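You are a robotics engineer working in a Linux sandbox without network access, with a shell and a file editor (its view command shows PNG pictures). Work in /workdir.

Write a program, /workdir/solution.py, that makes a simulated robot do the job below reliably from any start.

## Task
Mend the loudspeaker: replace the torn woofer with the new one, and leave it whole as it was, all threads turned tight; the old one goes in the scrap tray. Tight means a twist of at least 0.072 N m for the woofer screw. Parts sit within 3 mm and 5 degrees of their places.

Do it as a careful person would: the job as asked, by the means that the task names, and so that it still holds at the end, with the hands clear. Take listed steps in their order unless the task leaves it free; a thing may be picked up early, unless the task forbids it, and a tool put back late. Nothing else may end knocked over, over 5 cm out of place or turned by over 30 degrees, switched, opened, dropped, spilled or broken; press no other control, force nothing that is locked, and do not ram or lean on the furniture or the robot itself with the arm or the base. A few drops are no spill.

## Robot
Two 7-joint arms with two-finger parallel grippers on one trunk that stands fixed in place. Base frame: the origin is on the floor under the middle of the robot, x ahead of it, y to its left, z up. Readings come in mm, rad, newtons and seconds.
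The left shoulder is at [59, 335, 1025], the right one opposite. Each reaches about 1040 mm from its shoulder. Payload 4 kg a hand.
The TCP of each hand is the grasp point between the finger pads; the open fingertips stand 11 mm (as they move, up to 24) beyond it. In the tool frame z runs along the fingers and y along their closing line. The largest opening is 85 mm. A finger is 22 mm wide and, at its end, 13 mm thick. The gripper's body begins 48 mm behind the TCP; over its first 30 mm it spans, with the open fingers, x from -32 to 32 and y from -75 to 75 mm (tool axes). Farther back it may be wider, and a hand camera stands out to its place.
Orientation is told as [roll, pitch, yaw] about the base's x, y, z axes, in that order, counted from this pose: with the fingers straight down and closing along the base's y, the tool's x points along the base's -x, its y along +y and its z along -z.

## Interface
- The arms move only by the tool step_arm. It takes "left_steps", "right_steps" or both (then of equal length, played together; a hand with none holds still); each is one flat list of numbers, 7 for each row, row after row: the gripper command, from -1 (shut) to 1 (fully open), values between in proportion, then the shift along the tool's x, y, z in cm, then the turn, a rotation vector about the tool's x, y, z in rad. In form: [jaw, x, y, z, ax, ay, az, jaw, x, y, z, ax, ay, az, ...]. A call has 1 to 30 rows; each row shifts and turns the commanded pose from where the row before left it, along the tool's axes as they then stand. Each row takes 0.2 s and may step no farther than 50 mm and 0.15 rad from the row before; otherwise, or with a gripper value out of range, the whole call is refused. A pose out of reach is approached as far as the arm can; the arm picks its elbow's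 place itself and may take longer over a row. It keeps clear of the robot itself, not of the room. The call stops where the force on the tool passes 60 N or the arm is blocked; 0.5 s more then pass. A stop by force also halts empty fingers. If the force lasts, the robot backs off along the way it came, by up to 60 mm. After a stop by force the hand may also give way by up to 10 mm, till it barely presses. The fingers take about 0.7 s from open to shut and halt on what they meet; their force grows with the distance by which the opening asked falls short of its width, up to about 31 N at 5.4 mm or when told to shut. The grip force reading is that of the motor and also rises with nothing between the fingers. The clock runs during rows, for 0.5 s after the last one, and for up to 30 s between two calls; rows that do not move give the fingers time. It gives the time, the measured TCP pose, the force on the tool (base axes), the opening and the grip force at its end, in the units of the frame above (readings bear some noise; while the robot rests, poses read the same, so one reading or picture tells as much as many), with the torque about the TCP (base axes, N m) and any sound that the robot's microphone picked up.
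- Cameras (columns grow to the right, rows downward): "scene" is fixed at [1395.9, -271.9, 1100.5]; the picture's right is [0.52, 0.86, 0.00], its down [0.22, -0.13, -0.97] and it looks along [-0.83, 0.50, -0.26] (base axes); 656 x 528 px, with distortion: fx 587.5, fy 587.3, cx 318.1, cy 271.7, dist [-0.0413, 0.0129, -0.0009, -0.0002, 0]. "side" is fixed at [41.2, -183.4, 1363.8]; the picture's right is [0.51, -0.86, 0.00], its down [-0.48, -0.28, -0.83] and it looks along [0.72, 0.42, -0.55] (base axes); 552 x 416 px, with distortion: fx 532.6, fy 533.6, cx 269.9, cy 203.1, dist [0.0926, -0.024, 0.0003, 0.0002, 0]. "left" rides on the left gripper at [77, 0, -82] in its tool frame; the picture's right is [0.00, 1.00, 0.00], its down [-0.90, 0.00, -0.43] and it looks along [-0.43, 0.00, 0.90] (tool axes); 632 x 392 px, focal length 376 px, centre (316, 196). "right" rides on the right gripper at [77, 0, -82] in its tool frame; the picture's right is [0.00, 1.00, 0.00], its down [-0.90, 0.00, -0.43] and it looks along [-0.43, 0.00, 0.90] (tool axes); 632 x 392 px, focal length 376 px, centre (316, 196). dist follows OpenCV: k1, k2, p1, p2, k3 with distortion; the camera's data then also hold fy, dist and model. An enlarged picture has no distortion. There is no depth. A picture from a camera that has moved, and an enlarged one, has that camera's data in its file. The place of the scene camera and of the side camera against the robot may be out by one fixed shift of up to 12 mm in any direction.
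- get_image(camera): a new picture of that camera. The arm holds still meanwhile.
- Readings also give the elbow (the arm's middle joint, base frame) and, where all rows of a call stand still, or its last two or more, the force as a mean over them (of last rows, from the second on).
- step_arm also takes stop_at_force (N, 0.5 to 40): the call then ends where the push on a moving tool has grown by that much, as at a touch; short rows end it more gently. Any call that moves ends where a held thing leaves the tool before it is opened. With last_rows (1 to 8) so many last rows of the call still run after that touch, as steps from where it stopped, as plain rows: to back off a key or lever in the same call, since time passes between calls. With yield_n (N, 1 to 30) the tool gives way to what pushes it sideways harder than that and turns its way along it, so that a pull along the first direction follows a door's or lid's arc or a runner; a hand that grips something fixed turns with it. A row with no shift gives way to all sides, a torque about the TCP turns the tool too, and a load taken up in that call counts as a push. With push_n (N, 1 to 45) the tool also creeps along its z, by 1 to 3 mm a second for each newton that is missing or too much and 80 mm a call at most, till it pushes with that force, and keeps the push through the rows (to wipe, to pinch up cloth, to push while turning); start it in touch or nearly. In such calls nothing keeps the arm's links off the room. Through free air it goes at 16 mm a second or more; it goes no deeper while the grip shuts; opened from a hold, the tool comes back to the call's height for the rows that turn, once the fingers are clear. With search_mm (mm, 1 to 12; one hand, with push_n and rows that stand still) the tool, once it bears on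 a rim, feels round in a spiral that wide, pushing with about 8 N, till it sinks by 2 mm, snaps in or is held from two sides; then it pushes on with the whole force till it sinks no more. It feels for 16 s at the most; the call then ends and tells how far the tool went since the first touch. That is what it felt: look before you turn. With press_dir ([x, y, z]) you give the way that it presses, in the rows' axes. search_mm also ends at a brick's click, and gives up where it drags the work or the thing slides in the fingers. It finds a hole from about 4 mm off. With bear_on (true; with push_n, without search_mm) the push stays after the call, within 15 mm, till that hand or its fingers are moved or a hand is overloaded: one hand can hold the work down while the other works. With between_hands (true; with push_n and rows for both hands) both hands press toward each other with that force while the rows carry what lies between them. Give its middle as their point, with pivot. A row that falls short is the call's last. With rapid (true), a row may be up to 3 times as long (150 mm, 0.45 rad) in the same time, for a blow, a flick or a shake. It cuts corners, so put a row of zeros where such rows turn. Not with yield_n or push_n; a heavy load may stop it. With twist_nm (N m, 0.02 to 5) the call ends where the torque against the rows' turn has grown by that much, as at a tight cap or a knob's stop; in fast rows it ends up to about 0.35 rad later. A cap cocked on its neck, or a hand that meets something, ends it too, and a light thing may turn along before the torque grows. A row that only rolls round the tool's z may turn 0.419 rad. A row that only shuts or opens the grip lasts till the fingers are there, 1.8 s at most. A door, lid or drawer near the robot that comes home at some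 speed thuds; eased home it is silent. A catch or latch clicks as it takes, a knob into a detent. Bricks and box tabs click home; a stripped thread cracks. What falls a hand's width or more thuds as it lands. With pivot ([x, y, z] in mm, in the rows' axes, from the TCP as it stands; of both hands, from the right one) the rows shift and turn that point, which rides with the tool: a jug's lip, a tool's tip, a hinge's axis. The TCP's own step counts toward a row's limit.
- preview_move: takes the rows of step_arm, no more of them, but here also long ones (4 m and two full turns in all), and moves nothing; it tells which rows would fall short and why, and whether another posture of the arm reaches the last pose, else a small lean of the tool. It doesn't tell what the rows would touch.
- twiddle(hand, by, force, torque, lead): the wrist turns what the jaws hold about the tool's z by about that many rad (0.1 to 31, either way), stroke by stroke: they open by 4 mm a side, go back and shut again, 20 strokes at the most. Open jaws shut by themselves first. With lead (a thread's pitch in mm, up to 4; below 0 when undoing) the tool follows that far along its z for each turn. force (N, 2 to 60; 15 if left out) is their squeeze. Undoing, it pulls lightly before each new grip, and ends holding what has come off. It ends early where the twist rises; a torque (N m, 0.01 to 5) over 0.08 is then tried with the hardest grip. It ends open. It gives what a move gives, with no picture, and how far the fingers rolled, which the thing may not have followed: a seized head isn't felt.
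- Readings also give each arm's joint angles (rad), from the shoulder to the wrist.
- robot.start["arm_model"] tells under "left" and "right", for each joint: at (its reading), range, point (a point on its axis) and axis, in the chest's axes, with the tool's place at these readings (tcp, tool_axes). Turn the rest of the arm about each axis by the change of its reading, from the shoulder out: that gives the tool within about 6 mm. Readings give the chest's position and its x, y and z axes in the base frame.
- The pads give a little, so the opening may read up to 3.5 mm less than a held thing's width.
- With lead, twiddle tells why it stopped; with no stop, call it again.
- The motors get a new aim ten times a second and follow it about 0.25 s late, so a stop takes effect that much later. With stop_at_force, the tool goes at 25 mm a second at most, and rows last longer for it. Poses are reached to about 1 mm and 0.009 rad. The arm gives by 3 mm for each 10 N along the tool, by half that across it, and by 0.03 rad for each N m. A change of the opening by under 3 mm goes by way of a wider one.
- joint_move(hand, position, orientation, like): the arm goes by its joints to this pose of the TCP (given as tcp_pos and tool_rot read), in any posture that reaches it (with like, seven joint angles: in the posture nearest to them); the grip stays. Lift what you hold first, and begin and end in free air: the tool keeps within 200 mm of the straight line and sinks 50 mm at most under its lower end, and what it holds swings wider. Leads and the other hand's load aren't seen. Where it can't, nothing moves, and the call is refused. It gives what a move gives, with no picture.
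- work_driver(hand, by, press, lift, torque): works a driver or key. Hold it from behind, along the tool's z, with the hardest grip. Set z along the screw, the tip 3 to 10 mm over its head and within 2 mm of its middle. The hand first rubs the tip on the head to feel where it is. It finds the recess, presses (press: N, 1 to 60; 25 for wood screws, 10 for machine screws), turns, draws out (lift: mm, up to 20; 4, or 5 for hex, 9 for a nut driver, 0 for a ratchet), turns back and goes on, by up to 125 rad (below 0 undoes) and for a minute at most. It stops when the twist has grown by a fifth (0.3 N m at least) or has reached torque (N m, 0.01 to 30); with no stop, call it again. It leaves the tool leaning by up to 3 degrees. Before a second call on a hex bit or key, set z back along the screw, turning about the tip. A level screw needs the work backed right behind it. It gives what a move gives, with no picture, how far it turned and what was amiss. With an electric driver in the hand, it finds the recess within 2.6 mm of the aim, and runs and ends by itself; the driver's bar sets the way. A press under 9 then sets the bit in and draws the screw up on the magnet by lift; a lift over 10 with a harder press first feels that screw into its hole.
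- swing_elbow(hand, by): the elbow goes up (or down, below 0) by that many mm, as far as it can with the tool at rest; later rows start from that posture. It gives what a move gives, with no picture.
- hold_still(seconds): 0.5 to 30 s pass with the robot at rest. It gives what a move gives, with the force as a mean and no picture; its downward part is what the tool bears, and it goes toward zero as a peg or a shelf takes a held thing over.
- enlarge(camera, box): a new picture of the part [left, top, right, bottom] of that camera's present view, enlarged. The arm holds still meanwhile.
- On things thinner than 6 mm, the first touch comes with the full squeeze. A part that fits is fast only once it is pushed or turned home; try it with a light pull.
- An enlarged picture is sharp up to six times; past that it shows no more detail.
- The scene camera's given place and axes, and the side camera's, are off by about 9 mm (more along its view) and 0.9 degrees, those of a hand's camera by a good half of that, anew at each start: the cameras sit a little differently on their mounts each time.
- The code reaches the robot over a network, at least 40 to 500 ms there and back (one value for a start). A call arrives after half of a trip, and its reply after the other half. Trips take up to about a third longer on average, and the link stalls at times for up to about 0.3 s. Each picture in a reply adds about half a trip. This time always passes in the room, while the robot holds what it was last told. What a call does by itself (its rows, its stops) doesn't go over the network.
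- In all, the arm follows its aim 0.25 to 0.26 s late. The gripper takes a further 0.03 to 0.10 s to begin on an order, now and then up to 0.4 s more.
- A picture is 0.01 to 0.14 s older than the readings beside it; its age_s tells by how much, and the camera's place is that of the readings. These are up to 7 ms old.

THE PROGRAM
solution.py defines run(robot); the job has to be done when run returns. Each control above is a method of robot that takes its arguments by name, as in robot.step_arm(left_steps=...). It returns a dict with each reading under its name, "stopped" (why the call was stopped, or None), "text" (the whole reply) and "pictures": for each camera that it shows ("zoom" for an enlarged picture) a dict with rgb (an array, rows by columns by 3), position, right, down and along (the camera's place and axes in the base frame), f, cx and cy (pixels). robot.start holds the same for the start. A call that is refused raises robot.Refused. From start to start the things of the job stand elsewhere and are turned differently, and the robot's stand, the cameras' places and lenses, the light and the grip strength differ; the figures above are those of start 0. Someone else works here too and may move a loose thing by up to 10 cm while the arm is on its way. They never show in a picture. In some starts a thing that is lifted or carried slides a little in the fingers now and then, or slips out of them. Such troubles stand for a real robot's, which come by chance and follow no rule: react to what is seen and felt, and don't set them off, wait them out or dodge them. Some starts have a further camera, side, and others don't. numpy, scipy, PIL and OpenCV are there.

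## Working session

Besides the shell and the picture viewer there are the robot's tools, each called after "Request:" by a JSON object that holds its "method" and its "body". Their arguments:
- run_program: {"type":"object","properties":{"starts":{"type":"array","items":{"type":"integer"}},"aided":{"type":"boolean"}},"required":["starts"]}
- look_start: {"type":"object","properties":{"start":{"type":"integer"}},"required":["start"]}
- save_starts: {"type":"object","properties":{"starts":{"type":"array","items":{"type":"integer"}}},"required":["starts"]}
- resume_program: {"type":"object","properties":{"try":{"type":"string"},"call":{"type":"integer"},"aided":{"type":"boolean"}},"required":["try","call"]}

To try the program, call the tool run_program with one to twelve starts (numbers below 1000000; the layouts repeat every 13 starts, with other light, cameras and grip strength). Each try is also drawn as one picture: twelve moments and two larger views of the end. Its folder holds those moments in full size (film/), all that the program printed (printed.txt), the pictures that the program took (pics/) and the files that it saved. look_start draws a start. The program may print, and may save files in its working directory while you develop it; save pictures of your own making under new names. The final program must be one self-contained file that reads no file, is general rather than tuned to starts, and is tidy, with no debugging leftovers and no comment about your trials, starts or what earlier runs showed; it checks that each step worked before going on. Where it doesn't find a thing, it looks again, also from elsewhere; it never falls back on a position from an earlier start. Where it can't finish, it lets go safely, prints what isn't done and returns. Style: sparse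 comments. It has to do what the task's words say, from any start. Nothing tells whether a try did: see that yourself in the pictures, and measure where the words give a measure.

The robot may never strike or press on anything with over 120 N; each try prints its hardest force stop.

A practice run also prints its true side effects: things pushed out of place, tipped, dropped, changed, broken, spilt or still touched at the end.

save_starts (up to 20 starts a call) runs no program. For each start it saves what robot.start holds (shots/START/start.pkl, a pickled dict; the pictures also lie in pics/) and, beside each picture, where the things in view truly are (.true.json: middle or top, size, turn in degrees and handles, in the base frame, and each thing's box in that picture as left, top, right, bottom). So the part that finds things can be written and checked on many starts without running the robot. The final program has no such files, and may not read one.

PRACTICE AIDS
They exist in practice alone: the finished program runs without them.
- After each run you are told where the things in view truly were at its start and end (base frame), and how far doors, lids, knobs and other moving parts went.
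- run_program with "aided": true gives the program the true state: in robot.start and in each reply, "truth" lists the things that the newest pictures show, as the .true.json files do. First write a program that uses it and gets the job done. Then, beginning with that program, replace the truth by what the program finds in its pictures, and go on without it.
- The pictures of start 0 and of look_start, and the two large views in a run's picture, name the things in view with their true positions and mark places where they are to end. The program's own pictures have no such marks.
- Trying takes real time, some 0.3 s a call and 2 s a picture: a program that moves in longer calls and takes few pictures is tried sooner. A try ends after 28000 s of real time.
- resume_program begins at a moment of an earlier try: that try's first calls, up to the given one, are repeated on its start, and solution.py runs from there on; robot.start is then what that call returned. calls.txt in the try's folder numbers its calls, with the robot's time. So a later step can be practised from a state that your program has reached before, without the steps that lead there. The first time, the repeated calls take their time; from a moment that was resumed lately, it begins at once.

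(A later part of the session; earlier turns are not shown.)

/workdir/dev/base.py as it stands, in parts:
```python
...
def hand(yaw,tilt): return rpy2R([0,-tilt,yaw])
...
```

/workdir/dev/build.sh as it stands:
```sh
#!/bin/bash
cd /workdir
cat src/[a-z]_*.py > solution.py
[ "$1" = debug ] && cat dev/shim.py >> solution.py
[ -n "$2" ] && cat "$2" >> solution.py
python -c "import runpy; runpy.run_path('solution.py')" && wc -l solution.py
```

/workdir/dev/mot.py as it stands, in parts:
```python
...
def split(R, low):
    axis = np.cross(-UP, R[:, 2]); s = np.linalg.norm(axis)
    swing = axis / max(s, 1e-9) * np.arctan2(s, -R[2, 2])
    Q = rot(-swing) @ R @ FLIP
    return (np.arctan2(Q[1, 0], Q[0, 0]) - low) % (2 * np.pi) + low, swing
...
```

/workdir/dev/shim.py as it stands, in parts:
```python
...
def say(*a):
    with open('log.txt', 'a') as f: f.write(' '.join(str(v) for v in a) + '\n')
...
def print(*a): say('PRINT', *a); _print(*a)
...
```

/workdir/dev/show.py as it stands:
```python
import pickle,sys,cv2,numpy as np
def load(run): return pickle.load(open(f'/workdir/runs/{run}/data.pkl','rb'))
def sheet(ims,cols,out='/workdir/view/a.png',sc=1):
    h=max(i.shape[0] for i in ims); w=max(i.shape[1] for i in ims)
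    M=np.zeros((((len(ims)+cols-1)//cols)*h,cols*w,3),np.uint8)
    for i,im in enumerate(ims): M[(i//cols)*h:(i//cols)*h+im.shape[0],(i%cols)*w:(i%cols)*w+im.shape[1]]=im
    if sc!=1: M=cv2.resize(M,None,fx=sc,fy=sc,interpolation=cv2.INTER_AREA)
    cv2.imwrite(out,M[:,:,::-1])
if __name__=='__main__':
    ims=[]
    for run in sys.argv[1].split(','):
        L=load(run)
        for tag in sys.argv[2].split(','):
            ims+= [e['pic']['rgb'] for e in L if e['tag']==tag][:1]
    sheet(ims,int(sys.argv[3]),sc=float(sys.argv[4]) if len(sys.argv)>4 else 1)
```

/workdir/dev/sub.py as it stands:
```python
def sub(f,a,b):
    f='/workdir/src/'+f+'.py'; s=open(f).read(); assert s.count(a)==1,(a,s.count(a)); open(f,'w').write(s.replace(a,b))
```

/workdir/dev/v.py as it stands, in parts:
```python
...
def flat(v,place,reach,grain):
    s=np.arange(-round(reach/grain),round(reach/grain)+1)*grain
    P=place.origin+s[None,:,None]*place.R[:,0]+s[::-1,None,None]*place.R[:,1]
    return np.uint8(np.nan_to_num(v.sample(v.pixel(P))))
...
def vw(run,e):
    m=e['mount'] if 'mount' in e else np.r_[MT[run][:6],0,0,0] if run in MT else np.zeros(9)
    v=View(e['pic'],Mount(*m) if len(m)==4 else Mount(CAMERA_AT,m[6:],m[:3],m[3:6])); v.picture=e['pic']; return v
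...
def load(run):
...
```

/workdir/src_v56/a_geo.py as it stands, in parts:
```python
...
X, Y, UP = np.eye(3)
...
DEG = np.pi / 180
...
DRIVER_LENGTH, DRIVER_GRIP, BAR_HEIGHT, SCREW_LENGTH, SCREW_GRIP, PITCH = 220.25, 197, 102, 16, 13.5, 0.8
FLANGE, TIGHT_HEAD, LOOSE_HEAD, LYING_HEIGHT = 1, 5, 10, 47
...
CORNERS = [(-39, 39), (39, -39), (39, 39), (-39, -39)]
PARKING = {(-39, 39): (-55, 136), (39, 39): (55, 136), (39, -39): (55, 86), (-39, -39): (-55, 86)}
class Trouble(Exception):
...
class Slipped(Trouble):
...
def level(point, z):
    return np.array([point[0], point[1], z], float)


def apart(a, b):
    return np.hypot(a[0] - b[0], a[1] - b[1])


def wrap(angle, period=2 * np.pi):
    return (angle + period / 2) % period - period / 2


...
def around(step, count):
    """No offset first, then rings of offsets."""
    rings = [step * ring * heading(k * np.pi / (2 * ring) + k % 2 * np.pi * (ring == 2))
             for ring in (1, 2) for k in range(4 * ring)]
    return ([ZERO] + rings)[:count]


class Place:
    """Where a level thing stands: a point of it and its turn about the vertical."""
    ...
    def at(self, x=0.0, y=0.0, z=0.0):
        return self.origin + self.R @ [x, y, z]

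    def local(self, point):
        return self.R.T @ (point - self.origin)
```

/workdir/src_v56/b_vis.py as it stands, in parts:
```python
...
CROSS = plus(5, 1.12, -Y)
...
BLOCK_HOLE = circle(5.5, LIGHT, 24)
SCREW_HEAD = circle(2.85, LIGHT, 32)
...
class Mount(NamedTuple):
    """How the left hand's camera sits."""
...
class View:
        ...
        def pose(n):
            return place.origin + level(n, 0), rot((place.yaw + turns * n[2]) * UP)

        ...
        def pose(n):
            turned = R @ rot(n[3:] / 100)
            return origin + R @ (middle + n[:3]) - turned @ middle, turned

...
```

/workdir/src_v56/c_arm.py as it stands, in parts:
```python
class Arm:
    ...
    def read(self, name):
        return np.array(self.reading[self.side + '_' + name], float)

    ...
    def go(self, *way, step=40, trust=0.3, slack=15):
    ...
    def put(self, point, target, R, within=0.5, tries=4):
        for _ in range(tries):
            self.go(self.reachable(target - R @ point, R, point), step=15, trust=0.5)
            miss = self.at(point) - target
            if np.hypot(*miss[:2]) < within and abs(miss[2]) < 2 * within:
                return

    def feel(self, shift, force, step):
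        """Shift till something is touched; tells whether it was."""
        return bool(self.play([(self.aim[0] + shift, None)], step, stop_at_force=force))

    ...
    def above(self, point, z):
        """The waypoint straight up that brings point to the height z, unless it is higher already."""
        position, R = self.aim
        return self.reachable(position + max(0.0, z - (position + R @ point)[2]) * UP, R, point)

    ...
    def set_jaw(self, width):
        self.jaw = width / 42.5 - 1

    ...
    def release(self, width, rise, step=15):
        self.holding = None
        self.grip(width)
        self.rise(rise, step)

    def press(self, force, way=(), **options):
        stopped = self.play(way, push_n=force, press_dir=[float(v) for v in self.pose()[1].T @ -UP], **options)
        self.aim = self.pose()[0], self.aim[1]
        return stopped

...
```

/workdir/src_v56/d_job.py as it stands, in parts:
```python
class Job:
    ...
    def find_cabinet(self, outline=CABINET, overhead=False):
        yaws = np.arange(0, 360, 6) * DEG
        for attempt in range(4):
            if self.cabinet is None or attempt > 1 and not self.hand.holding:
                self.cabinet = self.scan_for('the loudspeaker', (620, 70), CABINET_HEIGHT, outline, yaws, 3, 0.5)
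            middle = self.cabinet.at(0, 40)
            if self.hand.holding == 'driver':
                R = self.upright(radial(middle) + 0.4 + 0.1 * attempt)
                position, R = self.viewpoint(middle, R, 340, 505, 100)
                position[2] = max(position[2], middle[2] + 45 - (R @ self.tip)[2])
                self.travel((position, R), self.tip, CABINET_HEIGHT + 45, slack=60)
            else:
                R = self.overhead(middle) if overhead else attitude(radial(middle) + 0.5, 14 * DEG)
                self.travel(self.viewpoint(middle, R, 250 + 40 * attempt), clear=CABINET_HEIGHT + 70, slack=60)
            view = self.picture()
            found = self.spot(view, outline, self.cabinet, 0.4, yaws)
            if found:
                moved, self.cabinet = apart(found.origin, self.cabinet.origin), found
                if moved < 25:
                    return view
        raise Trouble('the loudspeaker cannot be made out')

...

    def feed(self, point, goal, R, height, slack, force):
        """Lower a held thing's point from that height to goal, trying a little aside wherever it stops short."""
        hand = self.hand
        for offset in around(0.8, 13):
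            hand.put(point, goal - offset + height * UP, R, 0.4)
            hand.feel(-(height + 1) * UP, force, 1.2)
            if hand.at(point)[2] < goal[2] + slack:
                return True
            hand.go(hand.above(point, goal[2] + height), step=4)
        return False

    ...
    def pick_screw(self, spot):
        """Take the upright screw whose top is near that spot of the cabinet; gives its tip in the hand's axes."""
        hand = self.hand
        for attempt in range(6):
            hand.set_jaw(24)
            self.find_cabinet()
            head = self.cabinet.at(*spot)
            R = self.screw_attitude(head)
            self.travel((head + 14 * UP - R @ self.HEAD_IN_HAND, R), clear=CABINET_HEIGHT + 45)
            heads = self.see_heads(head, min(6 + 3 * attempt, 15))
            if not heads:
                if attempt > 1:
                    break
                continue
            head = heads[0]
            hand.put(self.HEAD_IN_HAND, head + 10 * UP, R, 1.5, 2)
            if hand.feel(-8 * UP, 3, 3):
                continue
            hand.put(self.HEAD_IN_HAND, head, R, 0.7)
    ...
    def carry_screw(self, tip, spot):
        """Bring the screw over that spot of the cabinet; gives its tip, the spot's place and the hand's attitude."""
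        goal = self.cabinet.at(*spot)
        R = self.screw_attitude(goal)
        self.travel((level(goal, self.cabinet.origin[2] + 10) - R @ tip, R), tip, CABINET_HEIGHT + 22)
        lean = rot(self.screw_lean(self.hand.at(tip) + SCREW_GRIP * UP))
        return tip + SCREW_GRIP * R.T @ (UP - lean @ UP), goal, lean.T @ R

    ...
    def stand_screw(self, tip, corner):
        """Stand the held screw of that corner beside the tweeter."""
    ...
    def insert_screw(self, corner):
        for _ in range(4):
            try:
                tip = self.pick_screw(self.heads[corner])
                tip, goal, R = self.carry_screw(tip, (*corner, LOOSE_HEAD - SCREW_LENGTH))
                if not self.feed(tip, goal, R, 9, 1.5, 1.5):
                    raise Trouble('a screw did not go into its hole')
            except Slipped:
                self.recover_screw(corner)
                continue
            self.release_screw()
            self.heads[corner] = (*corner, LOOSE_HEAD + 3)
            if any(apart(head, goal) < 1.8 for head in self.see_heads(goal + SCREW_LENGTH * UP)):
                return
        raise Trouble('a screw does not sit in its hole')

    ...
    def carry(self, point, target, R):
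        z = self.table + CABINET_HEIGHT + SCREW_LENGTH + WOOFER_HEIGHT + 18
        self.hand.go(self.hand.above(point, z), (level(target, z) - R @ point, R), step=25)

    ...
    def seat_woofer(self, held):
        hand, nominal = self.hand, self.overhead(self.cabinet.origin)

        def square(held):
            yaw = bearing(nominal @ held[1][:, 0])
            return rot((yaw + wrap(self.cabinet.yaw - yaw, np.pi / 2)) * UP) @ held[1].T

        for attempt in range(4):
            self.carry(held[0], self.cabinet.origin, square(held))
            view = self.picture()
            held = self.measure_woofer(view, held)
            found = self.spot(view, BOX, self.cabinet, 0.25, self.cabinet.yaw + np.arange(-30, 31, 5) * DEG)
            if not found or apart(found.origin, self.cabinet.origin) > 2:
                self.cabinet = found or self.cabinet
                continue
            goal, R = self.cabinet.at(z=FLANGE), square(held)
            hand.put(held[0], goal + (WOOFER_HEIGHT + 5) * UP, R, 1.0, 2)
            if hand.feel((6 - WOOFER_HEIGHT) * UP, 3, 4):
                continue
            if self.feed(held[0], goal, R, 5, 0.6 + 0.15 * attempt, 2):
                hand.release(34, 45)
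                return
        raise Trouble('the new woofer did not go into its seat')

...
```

```bash
cd /workdir; ls -t dev | head -40 | tr '\n' ' '; echo; grep -l "restore" dev/*.py | tr '\n' ' '; echo; cat dev/v.py | head -40; cat dev/x13.py; grep -n -A1 "stand_screw/see_heads" runs/057_start167/log.txt | cut -c1-120; grep -n "BLOCK_HOLE" runs/057_start167/log.txt; sed -n 268,272p runs/057_start167/calls.txt | cut -c1-200
```

```text
z1.py shim.py y13.py y12.py y11.py y10.py y9.py x13.py y8.py y7.py y6.py y5.py y4.py ls.sh y2.py y3.py y1.py x12.py x11.py r1.py mkres.py v.py cams.py x10.py x9.py x8.py x7.py retry.py w9.py w8.py x6.py w7.py w6.py w5.py w4.py w3.py w2.py w1.py x5.py x4.py 
dev/mkres.py dev/r1.py 
import sys,pickle,glob,time; sys.path.insert(0,'/workdir/dev')
from show import load,sheet
for f in sorted(glob.glob('/workdir/src/[a-c]_*.py')): exec(open(f).read())
np.set_printoptions(suppress=True,precision=2,linewidth=200)
R16=['016_start%d'%i for i in (13,14,15,16,17,18,19,20,21,22,24)]
def tr(e,name):
    for t in e['truth'] or []:
        if t['name']==name: return t
def toolpose(e,side='left'):
    r=e['read']; return np.array(r[side+'_tcp_pos']),Rotation.from_euler('xyz',r[side+'_tool_rot']).as_matrix()@FLIP
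def tags(L,*t): return [e for e in L if e['tag'] in t]
def flat(v,place,reach,grain):
    s=np.arange(-round(reach/grain),round(reach/grain)+1)*grain
    P=place.origin+s[None,:,None]*place.R[:,0]+s[::-1,None,None]*place.R[:,1]
    return np.uint8(np.nan_to_num(v.sample(v.pixel(P))))
def draw(v,outline,origin,R,col=(0,255,0),im=None,k=1):
    if im is None: im=cv2.resize(np.array(v.picture['rgb']),None,fx=k,fy=k,interpolation=cv2.INTER_CUBIC)
    for p in v.pixel(origin+outline[:,:3]@R.T):
        q=(p+0.5)*k-0.5
        if abs(q).max()<5000: cv2.circle(im,(int(round(q[0]*8)),int(round(q[1]*8))),6,col,-1,cv2.LINE_AA,3)
    return im
MT=pickle.load(open('/workdir/dev/mounts.pkl','rb'))
def vw(run,e):
    m=e['mount'] if 'mount' in e else np.r_[MT[run][:6],0,0,0] if run in MT else np.zeros(9)
    v=View(e['pic'],Mount(*m) if len(m)==4 else Mount(CAMERA_AT,m[6:],m[:3],m[3:6])); v.picture=e['pic']; return v
def tplace(e,name,z):
    t=tr(e,name); return Place(level(t.get('centre',t.get('top')),z),t['yaw']*DEG)
def grid(im,reach,grain,step):
    im=im.copy(); n=round(reach/grain)
    for s in np.arange(-(reach//step)*step,reach+1e-6,step):
        k=int(round(s/grain))+n
        im[k,::6]=(0,255,0); im[::6,k]=(0,255,0)
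    return im
def dpose(e):
    s=tr(e,'electric cross screwdriver shaft'); d=tr(e,'electric cross screwdriver')
    if not s or not d: return None
    tip=np.array(s['pivot']); z=np.array(d['centre'])-tip; z/=np.linalg.norm(z); x=heading(d['yaw']*DEG); x-=z*(x@z); x/=np.linalg.norm(x)
    return tip,np.array([x,np.cross(z,x),z]).T
def moved(o,d): o=o.copy(); o[:,:3]+=d; return o



# practice only: let screws fall on their way and recover them
def _thread(j, r, near, reach):
    t = min(_S, key=lambda t: apart(t['centre'], near if r is None else r.origin)) if _S else None
    say('# thread', j.cabinet.local(near)[:2], r and (j.cabinet.local(r.origin)[:2], round(r.yaw / DEG), round(r.support, 2)), 'true', t and (j.cabinet.local(np.array(t['centre'])), t['tilt']))
_wrap(Job, 'see_thread', _thread)
def _run(robot):
    j = Job(robot); j.find_bearings(); j.undo_screws(); j.put_back_driver()
    rng = np.random.default_rng(int(abs(robot.start['left_tcp_pos'][0] * 1000 + robot.start['right_tcp_pos'][1] * 10)))
    try:
        for corner in PARKING:
            _DROP['screw'] = [rng.uniform(2, 110)] if rng.random() < 0.6 else []; say('#PLAN park', corner, _DROP)
            j.park_screw(corner)
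        print('parked')
        for corner in reversed(PARKING):
            _DROP['screw'] = [rng.uniform(2, 110)] if rng.random() < 0.6 else []; say('#PLAN insert', corner, _DROP)
            j.insert_screw(corner)
        print('inserted')
    except Trouble as e: print('stopped', e)
    j.let_go()
181:  114 enlarge park_screw/stand_screw/see_heads
182-#    settle SCREW_HEAD [581.69 134.47 885.77] 0.0 sup 0.91
--
222:  140 enlarge park_screw/stand_screw/see_heads
223-#    settle SCREW_HEAD [692.26 145.88 885.77] 0.0 sup 0.84
--
250:  158 enlarge park_screw/stand_screw/see_heads
251-#    settle SCREW_HEAD [697.51  94.32 885.77] 0.0 sup 0.84
--
280:  178 enlarge park_screw/stand_screw/see_heads
281-#    settle SCREW_HEAD [586.41  85.34 885.77] 0.0 sup 0.91
128:# search BLOCK_HOLE [349.36 109.01 809.77] 0.0 sup 0.75
268 440.2 s step_arm
269 441.4 s step_arm
270 441.5 s enlarge
271 443.6 s step_arm
272 443.7 s get_image
```

```bash
cd /workdir; cat dev/r1.py; cat dev/sub.py; grep -n "# mount" runs/057_start167/log.txt; python - <<'E'
exec(open('/workdir/dev/v.py').read())
L=load('057_start167')
es=[e for e in L if e['n'] in (244,270,285)]
print([ (e['n'],e['tag']) for e in L[-8:]])
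e=es[0]; v=vw('057_start167',e); cab=Place(*[x for x in L if x['n']==246][0]['cabinet'])
ims=[cv2.resize(flat(v,Place(cab.at(*c,1),cab.yaw),8,0.05),None,fx=1,fy=1) for c in CORNERS]
cv2.imwrite('/workdir/view/a.png',np.hstack(ims)[...,::-1])
E
```

```text
def restore(robot):
    j = Job(robot); j.mount = Mount(*map(np.array, [[76.974023542475, -0.2033200026887512, -81.53400503166932], [0.5993871495794246, -0.021262844558515303, 0.0], [2.217964569675931, 4.045561064800993, -7.5947553974075905], [0.008491611576849516, -0.0037386589860434415, 0.0003987627221746461]])); j.table = 740.1296847528773
    j.cabinet = Place([641.6528387200244, -14.70380736804143, 870.1296847528773], 0.17863123926261945); j.dock = Place([378.7, 178.05, 810.13], -0.2757620218151038)
    j.parked = [np.array(p) for p in [[-55.59, 136.44, 16.0], [55.25, 137.76, 16.0], [54.63, 86.83, 16.0], [-54.03, 85.79, 16.0]]]; j.leftmost = 380
    j.hand.set_jaw(min(85, robot.start['left_width'])); j.helper.set_jaw(min(85, robot.start['right_width']))
    return j

def _run(robot):
    j = restore(robot); inner = Arm.play
    def play(a, *x, **k):
        r = inner(a, *x, **k)
        if a.holding or a.jaw < -0.3:
            t = robot.r.enlarge(camera='scene', box=[220, 220, 400, 360])['truth']
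            say('#   S', [(np.array(s['centre']).round(1).tolist(), s['tilt']) for s in t if s['name'] in ('woofer screw', 'spare loudspeaker', 'new woofer')])
        return r
    Arm.play = play
    j.insert_screw(j.parked.pop(), (-39, -39))
def sub(f,a,b):
    f='/workdir/src/'+f+'.py'; s=open(f).read(); assert s.count(a)==1,(a,s.count(a)); open(f,'w').write(s.replace(a,b))
36:# mount [ 76.89   0.09 -81.54] [-0.35 -0.02  0.  ] [-4.53 -2.76 -0.98] [8.6  4.84 2.24] table 739.77
[(244, 'fit_new_woofer/find_cabinet'), (246, 'insert_screw/pick_screw/find_cabinet'), (248, 'insert_screw/pick_screw/see_heads'), (256, 'insert_screw/carry_screw/screw_lean'), (270, 'insert_screw/see_heads'), (272, 'insert_screw/pick_screw/find_cabinet'), (274, 'insert_screw/pick_screw/see_heads'), (285, 'insert_screw/carry_screw/screw_lean')]
```

View /workdir/view/a.png

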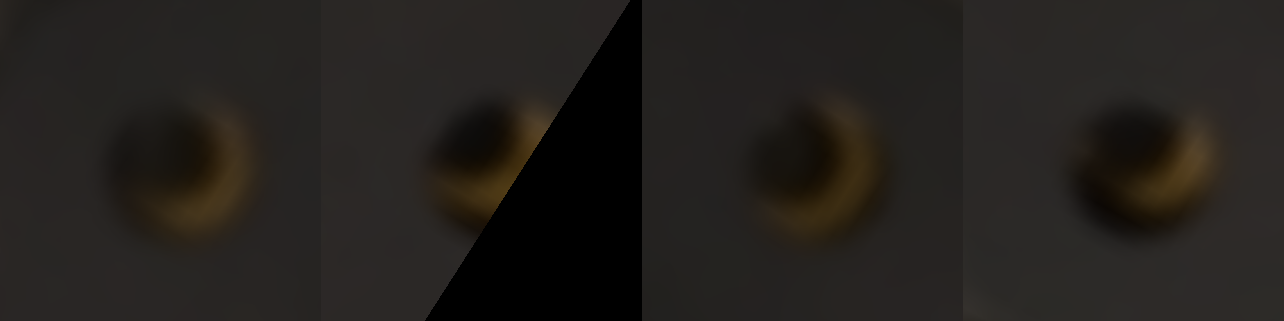

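```bash
cd /workdir; cat > dev/mkres.py <<'E'
"""mkres.py run call : prints code that restores the Job's state at that call of that run"""
import sys,re; exec(open('/workdir/dev/v.py').read())
run,n=sys.argv[1],int(sys.argv[2]); L=load(run); e=[e for e in L if e['n']<=n][-1]
log=open(f'/workdir/runs/{run}/log.txt').read()
num=lambda s:[float(v) for v in s.split()]
heads=[num(m[1]) for m in re.finditer(r'park_screw/stand_screw/see_heads\n#    settle SCREW_HEAD \[([^\]]*)\]',log)]
cab=Place(*e['cabinet'])
holes=re.findall(r'# search BLOCK_HOLE \[([^\]]*)\]',log); crosses=re.findall(r'# search CROSS \[([^\]]*)\] (\S+)',log)
hole=num(holes[0]) if holes else list(level(num(crosses[0][0]),e['table']+70)); yaw=wrap(float(crosses[0][1])*DEG,np.pi/2)
print(f'''
def restore(robot):
    robot.start.setdefault('pictures', {{}})['left'] = robot.r.get_image(camera='left')['pictures']['left']
    j = Job(robot); j.mount = Mount(*map(np.array, {[list(map(float,m)) for m in e['mount']]})); j.table = {e['table']}
    j.cabinet = Place({cab.origin.tolist()}, {cab.yaw}); j.dock = Place({[float(v) for v in hole]}, {yaw})
    j.heads = dict(zip(PARKING, {[cab.local(np.array(h)).round(2).tolist() for h in heads]})); j.leftmost = 380
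    j.hand.set_jaw(min(85, robot.start['left_width'])); j.helper.set_jaw(min(85, robot.start['right_width']))
    return j
''')
E
python dev/mkres.py 057_start167 283 > dev/r2.py; cat >> dev/r2.py <<'E'
def _true(robot, j, goal):
    t = robot.r.enlarge(camera='left', box=[216, 100, 416, 300])['truth']
    s = min((s for s in t if s['name'] == 'woofer screw'), key=lambda s: apart(s['centre'], goal), default=None)
    w = [s for s in t if s['name'] == 'new woofer']
    return s and (np.array(s['centre']) - goal - 8 * UP, s['tilt']), w and (np.array(w[0]['centre']) - j.cabinet.origin)[:2]
def _run(robot):
    j = restore(robot); hand = j.hand; corner = (39, -39)
    hand.set_jaw(0); hand.holding = 'screw'
    position, R = hand.pose()
    tip = np.array([4.5, 0, 17.5]) - 16 * R.T @ UP; tip[1] = 0
    tip, goal, R = j.carry_screw(tip, (*corner, LOOSE_HEAD - SCREW_LENGTH))
    for mode in ['plain', 'hard', 'search', 'hard', 'search', 'plain', 'hard', 'search']:
        for k, offset in enumerate(around(0.8, 7)):
            hand.put(tip, goal - offset + 9 * UP, R, 0.4)
            say('#T above', hand.at(tip) - goal, _true(robot, j, goal))
            hand.feel(-10 * UP, 1.5, 1.2)
            z = (hand.at(tip) - goal)[2]
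            say('#T', mode, k, hand.at(tip) - goal, _true(robot, j, goal))
            if 1.5 < z < 5 and mode != 'plain':
                if mode == 'hard': hand.feel(-(z + 1.5) * UP, 5, 0.8)
                else: hand.press(4, rest=2, search_mm=2)
                z = (hand.at(tip) - goal)[2]
                say('#T   then', hand.at(tip) - goal, _true(robot, j, goal))
            hand.go(hand.above(tip, goal[2] + 9), step=4)
            if z < 1.5: break
        say('#T == ', mode, k + 1, z < 1.5)
E
dev/build.sh debug dev/r2.py
```

```text
1395 solution.py
```

Request:
{"method": "resume_program", "body": {"try": "057_start167", "call": 283, "aided": true}}

```text
start 167: the program ran to its end; ended at 757 s after 355 calls; force stops 0; side effects: woofer screw3 is still touched; picture: runs/058_start167/film.png
truly, at the start (base frame, mm): spare loudspeaker middle [646.0, 46.0, 806.0], turned 6.0 degrees; new woofer middle [379.0, -31.0, 773.0], turned 40.0 degrees; woofer screw middle [615.0, -37.0, 867.0], turned 6.0 degrees; woofer screw middle [607.0, 41.0, 867.0], turned 6.0 degrees; woofer screw middle [693.0, -28.0, 867.0], turned 6.0 degrees; woofer screw middle [685.0, 49.0, 867.0], turned 6.0 degrees; torn woofer middle [650.0, 6.0, 853.0], turned 6.0 degrees; scrap tray top [835.0, 25.0, 744.0], turned 0.0 degrees; electric cross screwdriver middle [350.0, 110.0, 899.0], turned 25.0 degrees; cross screwdriver middle [426.0, 144.0, 841.0], turned 25.0 degrees; way bar (green end pushed in: it drives in; red: o middle [348.0, 114.0, 848.0], slid to -5.0 (shut -5.0, open 5.0); electric cross screwdriver shaft middle [351.0, 109.0, 795.0], turned to -0.0 degrees (shut 0.0, open 360.0); tool block middle [389.0, 127.0, 775.0], turned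 25.0 degrees
truly, at the end (base frame, mm): spare loudspeaker middle [646.0, 46.0, 806.0], turned 6.0 degrees; new woofer middle [650.0, 7.0, 853.0], turned 6.0 degrees; woofer screw middle [692.0, -29.0, 883.0], turned 41.0 degrees; woofer screw middle [693.0, 148.0, 878.0], turned 32.0 degrees; torn woofer middle [819.0, 35.0, 777.0], turned 14.0 degrees; scrap tray top [835.0, 25.0, 744.0], turned 0.0 degrees; scrap tray middle [835.0, 25.0, 755.0], turned 0.0 degrees; screw stand middle [859.0, 157.0, 746.0], turned 2.0 degrees; cross screwdriver middle [426.0, 143.0, 841.0], turned 25.0 degrees; tool block middle [388.0, 127.0, 775.0], turned 25.0 degrees; electric cross screwdriver middle [351.0, 111.0, 899.0], turned 25.0 degrees; way bar (green end pushed in: it drives in; red: o middle [348.0, 115.0, 848.0], slid to -5.0 (shut -5.0, open 5.0); electric cross screwdriver shaft middle [349.0, 109.0, 795.0], turned to 17720.5 degrees (shut 0.0, open 360.0); leaflet middle [728.0, 390.0, 873.0], turned -18.0 degrees; high c piano key middle [1106.0, 15.0, 749.0], turned -1.0 degrees
truly, parts that move: way bar (green end pushed in: it drives in; red: o slides from -5 (shut) to 5 (open) mm: -5 at the start, -5 to -5 on the way, -5 at the end; electric cross screwdriver shaft turns from 0 (shut) to 360 (open) degrees: -0 at the start, -0.6 to 17720.6 on the way, 17720.5 at the end
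```

```bash
cd /workdir; grep "#T\|!!.*search\|search_mm" runs/058_start167/log.txt | sed -E 's/array//g; s/ +/ /g' | cut -c1-260
```

```text
#T above [ 0.38 -0.02 8.68] ((([1.03, 0.1 , 9.23]), 0), ([-0.13, 3.37]))
#T plain 0 [0.28 0.18 6.18] ((([1.03, 0.1 , 7.23]), 0), ([-0.13, 3.37]))
#T above [-0.89 -0.15 8.38] ((([0.03, 0.1 , 9.23]), 1), ([-0.13, 3.37]))
#T plain 1 [-0.39 -1.15 6.18] ((([ 0.03, -0.9 , 7.23]), 1), ([-0.13, 3.37]))
#T above [-0.32 -0.92 8.78] ((([ 0.03, -0.9 , 10.23]), 1), ([-0.13, 3.37]))
#T plain 2 [ 1.18 -1.21 6.08] ((([ 2.03, -0.9 , 7.23]), 1), ([-0.13, 3.37]))
#T above [0.78 0.29 8.38] ((([ 1.03, 0.1 , 10.23]), 1), ([-0.13, 3.37]))
#T plain 3 [0.78 0.09 6.18] ((([1.03, 0.1 , 7.23]), 1), ([-0.13, 3.37]))
#T above [0.28 0.98 8.48] ((([1.03, 1.1 , 9.23]), 1), ([-0.13, 3.37]))
#T plain 4 [1.88 0.68 6.08] ((([3.03, 0.1 , 7.23]), 1), ([-0.13, 3.37]))
#T above [-1.32 -0.22 8.88] ((([-0.97, 0.1 , 10.23]), 1), ([-0.13, 3.37]))
#T plain 5 [-2.02 0.38 6.08] ((([-0.97, 0.1 , 7.23]), 1), ([-0.13, 3.37]))
#T above [2.34 1.38 9.58] ((([ 3.03, 1.1 , 11.23]), 1), ([-0.13, 3.37]))
#T plain 6 [2.74 1.18 6.48] ((([3.03, 1.1 , 7.23]), 1), ([-0.13, 3.37]))
#T == plain 7 False
#T above [ 0.08 -0.62 9.58] ((([ 1.03, -0.9 , 10.23]), 1), ([-0.13, 3.37]))
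#T hard 0 [-0.72 -0.82 6.28] ((([ 0.03, -0.9 , 7.23]), 1), ([-0.13, 3.37]))
#T above [-0.96 0.38 8.58] ((([-0.97, 0.1 , 10.23]), 1), ([-0.13, 3.37]))
#T hard 1 [-1.42 0.58 6.18] ((([-0.97, 0.1 , 7.23]), 1), ([-0.13, 3.37]))
#T above [ 0.28 -0.81 9.18] ((([ 1.03, -0.9 , 10.23]), 1), ([-0.13, 3.37]))
#T hard 2 [ 1.48 -1.41 6.18] ((([ 2.03, -0.9 , 7.23]), 1), ([-0.13, 3.37]))
#T above [1. 0.03 8.28] ((([2.03, 0.1 , 9.23]), 0), ([-0.13, 3.37]))
#T hard 3 [0.7 0.23 6.28] ((([1.03, 0.1 , 7.23]), 0), ([-0.13, 3.37]))
#T above [0.11 0.43 8.98] ((([ 1.03, 0.1 , 10.23]), 1), ([-0.13, 3.37]))
#T hard 4 [0.01 0.93 6.38] ((([1.03, 1.1 , 7.23]), 1), ([-0.13, 3.37]))
#T above [-1.59 0.12 9.18] ((([-0.97, 0.1 , 10.23]), 1), ([-0.13, 3.37]))
#T hard 5 [-0.19 0.12 6.38] ((([1.03, 0.1 , 7.23]), 1), ([-0.13, 3.37]))
#T above [0.51 0.93 8.68] ((([1.03, 1.1 , 9.23]), 1), ([-0.13, 3.37]))
#T hard 6 [0.64 1.93 5.68] ((([1.03, 2.1 , 7.23]), 1), ([-0.13, 3.37]))
#T == hard 7 False
#T above [ 0.01 -0.38 8.48] ((([ 1.03, 0.1 , 10.23]), 1), ([-0.13, 3.37]))
#T search 0 [ 0.21 -0.18 6.28] ((([1.03, 0.1 , 7.23]), 1), ([-0.13, 3.37]))
#T above [-1.19 0.03 9.38] ((([ 0.03, 0.1 , 10.23]), 1), ([-0.13, 3.37]))
#T search 1 [-1.09 0.13 5.98] ((([0.03, 0.1 , 7.23]), 1), ([-0.13, 3.37]))
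#T above [ 0.31 -0.78 9.08] ((([ 1.03, -0.9 , 10.23]), 1), ([-0.13, 3.37]))
#T search 2 [-0.39 -0.28 6.08] ((([0.03, 0.1 , 7.23]), 1), ([-0.13, 3.37]))
#T above [ 0.91 -0.18 8.78] ((([ 2.03, 0.1 , 10.23]), 1), ([-0.13, 3.37]))
#T search 3 [1.81 0.72 6.48] ((([2.03, 1.1 , 7.23]), 1), ([-0.13, 3.37]))
#T above [-0.96 1.02 8.68] ((([ 0.03, 1.1 , 10.23]), 1), ([-0.13, 3.37]))
#T search 4 [0.34 0.22 6.18] ((([1.03, 0.1 , 7.23]), 1), ([-0.13, 3.37]))
#T above [-1.12 0.22 10.08] ((([ 0.03, 0.1 , 11.23]), 1), ([-0.13, 3.37]))
#T search 5 [-1.02 0.05 6.08] ((([0.03, 0.1 , 7.23]), 1), ([-0.13, 3.37]))
#T above [1.7 1.59 9.28] ((([ 2.03, 1.1 , 10.23]), 0), ([-0.13, 3.37]))
#T search 6 [1.7 1.69 6.28] ((([2.03, 2.1 , 7.23]), 0), ([-0.13, 3.37]))
#T == search 7 False
#T above [0.48 0.12 9.88] ((([ 1.03, 0.1 , 11.23]), 1), ([-0.13, 3.37]))
#T hard 0 [0.18 0.09 6.28] ((([1.03, 0.1 , 7.23]), 1), ([-0.13, 3.37]))
#T above [-0.82 -0.08 8.98] ((([ 0.03, 0.1 , 10.23]), 1), ([-0.13, 3.37]))
#T hard 1 [-0.62 -0.25 6.28] ((([0.03, 0.1 , 7.23]), 1), ([-0.13, 3.37]))
#T above [ 0.03 -0.71 8.58] ((([ 0.03, -0.9 , 10.23]), 0), ([-0.13, 3.37]))
#T hard 2 [ 0.33 -0.41 6.08] ((([1.03, 0.1 , 7.23]), 0), ([-0.13, 3.37]))
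#T above [ 0.78 -0.45 8.78] ((([ 1.03, 0.1 , 10.23]), 1), ([-0.13, 3.37]))
#T hard 3 [ 0.17 -0.45 6.38] ((([1.03, 0.1 , 7.23]), 1), ([-0.13, 3.37]))
#T above [0.27 1.55 7.98] ((([1.03, 1.1 , 9.23]), 1), ([-0.13, 3.37]))
#T hard 4 [0.67 0.45 6.18] ((([1.03, 1.1 , 7.23]), 1), ([-0.13, 3.37]))
#T above [-1.52 0.58 9.58] ((([-0.97, 1.1 , 11.23]), 1), ([-0.13, 3.37]))
#T hard 5 [-1.42 -0.22 6.08] ((([-0.97, 0.1 , 7.23]), 1), ([-0.13, 3.37]))
#T above [0.98 0.42 9.38] ((([ 2.03, 0.1 , 10.23]), 1), ([-0.13, 3.37]))
#T hard 6 [0.48 0.92 6.28] ((([1.03, 1.1 , 7.23]), 1), ([-0.13, 3.37]))
#T == hard 7 False
#T above [ 0.67 -0.42 8.88] ((([ 1.03, 0.1 , 10.23]), 0), ([-0.13, 3.37]))
#T search 0 [-0.4 0.08 6.08] ((([0.03, 0.1 , 7.23]), 0), ([-0.13, 3.37]))
#T above [-0.99 -0.24 9.38] ((([ 0.03, 0.1 , 10.23]), 0), ([-0.13, 3.37]))
#T search 1 [-1.09 0.66 6.18] ((([0.03, 1.1 , 7.23]), 0), ([-0.13, 3.37]))
#T above [ 0.31 -1.24 8.98] ((([ 1.03, -0.9 , 10.23]), 0), ([-0.13, 3.37]))
#T search 2 [ 0.91 -1.14 6.18] ((([ 2.03, -0.9 , 7.23]), 0), ([-0.13, 3.37]))
#T above [ 0.51 -0.81 8.88] ((([ 1.03, -0.9 , 10.23]), 0), ([-0.13, 3.37]))
#T search 3 [0.34 0.09 5.98] ((([1.03, 0.1 , 7.23]), 0), ([-0.13, 3.37]))
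#T above [0.14 1.16 9.28] ((([ 1.03, 1.1 , 10.23]), 0), ([-0.13, 3.37]))
#T search 4 [-0.06 1.16 6.18] ((([1.03, 1.1 , 7.23]), 0), ([-0.13, 3.37]))
#T above [-0.46 0.48 9.58] ((([ 0.03, 0.1 , 10.23]), 1), ([-0.13, 3.37]))
#T search 5 [-1.46 -1.42 6.18] ((([-0.97, -0.9 , 7.23]), 1), ([-0.13, 3.37]))
#T above [0.98 1.21 8.68] ((([ 2.03, 1.1 , 10.23]), 1), ([-0.13, 3.37]))
#T search 6 [1.58 1.31 6.28] ((([2.03, 1.1 , 7.23]), 1), ([-0.13, 3.37]))
#T == search 7 False
#T above [0.13 0.19 9.08] ((([ 1.03, 0.1 , 10.23]), 0), ([-0.13, 3.37]))
#T plain 0 [ 0.63 -0.31 6.18] ((([1.03, 0.1 , 7.23]), 0), ([-0.13, 3.37]))
#T above [-1.12 -0.12 8.78] ((([-0.97, 0.1 , 10.23]), 1), ([-0.13, 3.37]))
#T plain 1 [-1.02 0.78 6.18] ((([0.03, 1.1 , 7.23]), 1), ([-0.13, 3.37]))
#T above [ 1.38 -0.92 9.18] ((([ 2.03, -0.9 , 10.23]), 1), ([-0.13, 3.37]))
#T plain 2 [ 0.08 -0.95 6.28] ((([ 1.03, -0.9 , 7.23]), 1), ([-0.13, 3.37]))
#T above [0.61 0.65 9.08] ((([ 1.03, 1.1 , 10.23]), 1), ([-0.13, 3.37]))
#T plain 3 [-0.39 0.05 6.18] ((([0.03, 0.1 , 7.23]), 1), ([-0.13, 3.37]))
#T above [-0.69 0.45 9.38] ((([ 0.03, 0.1 , 10.23]), 1), ([-0.13, 3.37]))
#T plain 4 [-0.12 1.48 1.28] ((([0.03, 1.1 , 2.23]), 1), ([-0.13, 2.37]))
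#T == plain 5 True
#T above [-0.69 -0.45 8.68] ((([ 0.03, 0.1 , 10.23]), 1), ([-0.13, 2.37]))
#T hard 0 [-0.29 1.05 5.88] ((([0.03, 1.1 , 6.23]), 1), ([-0.13, 2.37]))
#T above [-0.6 -1.52 9.78] ((([ 0.03, -1.9 , 11.23]), 0), ([-0.13, 2.37]))
#T hard 1 [-1.39 -1.18 6.28] ((([-0.97, -0.9 , 7.23]), 0), ([-0.13, 2.37]))
#T above [-0.33 -0.64 9.08] ((([ 0.03, 0.1 , 10.23]), 1), ([-0.13, 2.37]))
#T hard 2 [-0.03 -0.54 6.18] ((([ 1.03, -0.9 , 7.23]), 1), ([-0.13, 2.37]))
#T above [ 0.11 -0.54 9.68] ((([ 1.03, -0.9 , 11.23]), 0), ([-0.13, 2.37]))
#T hard 3 [-0.09 0.83 5.88] ((([1.03, 1.1 , 7.23]), 0), ([-0.13, 2.37]))
#T above [0.11 1.16 8.98] ((([ 1.03, 1.1 , 10.23]), 0), ([-0.13, 2.37]))
#T hard 4 [0.81 1.96 1.98] ((([1.03, 2.1 , 3.23]), 0), ([-0.13, 2.37]))
#T then [0.97 1.76 1.88] ((([2.03, 2.1 , 3.23]), 0), ([-0.13, 2.37]))
#T above [-1.88 0.04 8.69] ((([-0.97, 0.1 , 10.23]), 1), ([-0.13, 2.37]))
#T hard 5 [-0.65 -0.26 6.19] ((([ 0.03, -0.9 , 7.23]), 1), ([-0.13, 2.37]))
#T above [0.84 1.06 9.48] ((([ 2.03, 1.1 , 11.23]), 1), ([-0.13, 2.37]))
#T hard 6 [0.47 1.16 2.08] ((([1.03, 1.1 , 3.23]), 1), ([-0.13, 2.37]))
#T then [-0.26 1.06 0.08] ((([0.03, 1.1 , 1.23]), 1), ([-0.13, 2.37]))
#T == hard 7 True
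#T above [-0.05 -0.45 8.79] ((([ 0.03, -0.9 , 11.23]), 3), ([-0.13, 2.37]))
#T search 0 [ 0.05 -0.55 5.19] ((([ 0.03, -0.9 , 7.23]), 3), ([-0.13, 2.37]))
#T above [-1.59 0.12 9.08] ((([-0.97, 0.1 , 11.23]), 3), ([-0.13, 2.37]))
#T search 1 [-0.49 0.82 4.78] ((([0.03, 1.1 , 7.23]), 2), ([-0.13, 2.37]))
 252 756 l 2 {'push_n': 4, 'search_mm': 2} [690.8 -28.5 897.4] F [ 2.2 -1.2 0.9] Tz -0.06 w 8.7 j 0.87 2.30 !! ['the left tool went since the first touch: [-0.8, 0.4, 0.1]', 'stopped in row 2 (left hand): it sank and bears again, or is held from two sides; the
#T then [-1.06 0.42 -0.41] ((([-0.97, 0.1 , 2.23]), 0), ([-0.13, 1.37]))
#T == search 2 True
```

```bash
cd /workdir; python - <<'E'
exec(open('/workdir/dev/sub.py').read())
sub('d_job','''    def feed(self, point, goal, R, height, slack, force):''','''    def feed(self, point, goal, R, height, slack, force, tries):''')
sub('d_job','''for offset in around(0.8, 13):
            hand.put(point''','''for offset in around(0.8, tries):
            hand.put(point''')
sub('d_job','''        for _ in range(4):
            try:
                tip = self.pick_screw(self.heads[corner])
                tip, goal, R = self.carry_screw(tip, (*corner, LOOSE_HEAD - SCREW_LENGTH))
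                if not self.feed(tip, goal, R, 9, 1.5, 1.5):
                    raise Trouble('a screw did not go into its hole')
''','''        for attempt in range(6):
            try:
                held = self.pick_screw(self.heads[corner])
                tip, goal, R = self.carry_screw(held, (*corner, LOOSE_HEAD - SCREW_LENGTH))
                if not self.feed(tip, goal, R, 9, 1.5, 1.5 + 0.6 * attempt, 13):
                    self.stand_screw(held, corner)
                    continue
''')
sub('d_job','''        for attempt in range(4):
            self.carry(held[0], self.cabinet.origin, square(held))''','''        for attempt in range(6):
            self.carry(held[0], self.cabinet.origin, square(held))''')
sub('d_job','''            if self.feed(held[0], goal, R, 5, 0.6 + 0.15 * attempt, 2):
                hand.release(34, 45)
                return
        raise Trouble('the new woofer did not go into its seat')''','''            if self.feed(held[0], goal, R, 5, 0.6 + 0.15 * attempt, 2, 5):
                hand.put(held[0], goal + 0.3 * UP, R, 0.4, 8)
                hand.release(34, 45)
                return
        raise Slipped('the new woofer did not go into its seat')''')
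E
dev/build.sh debug
```

```text
1362 solution.py
```

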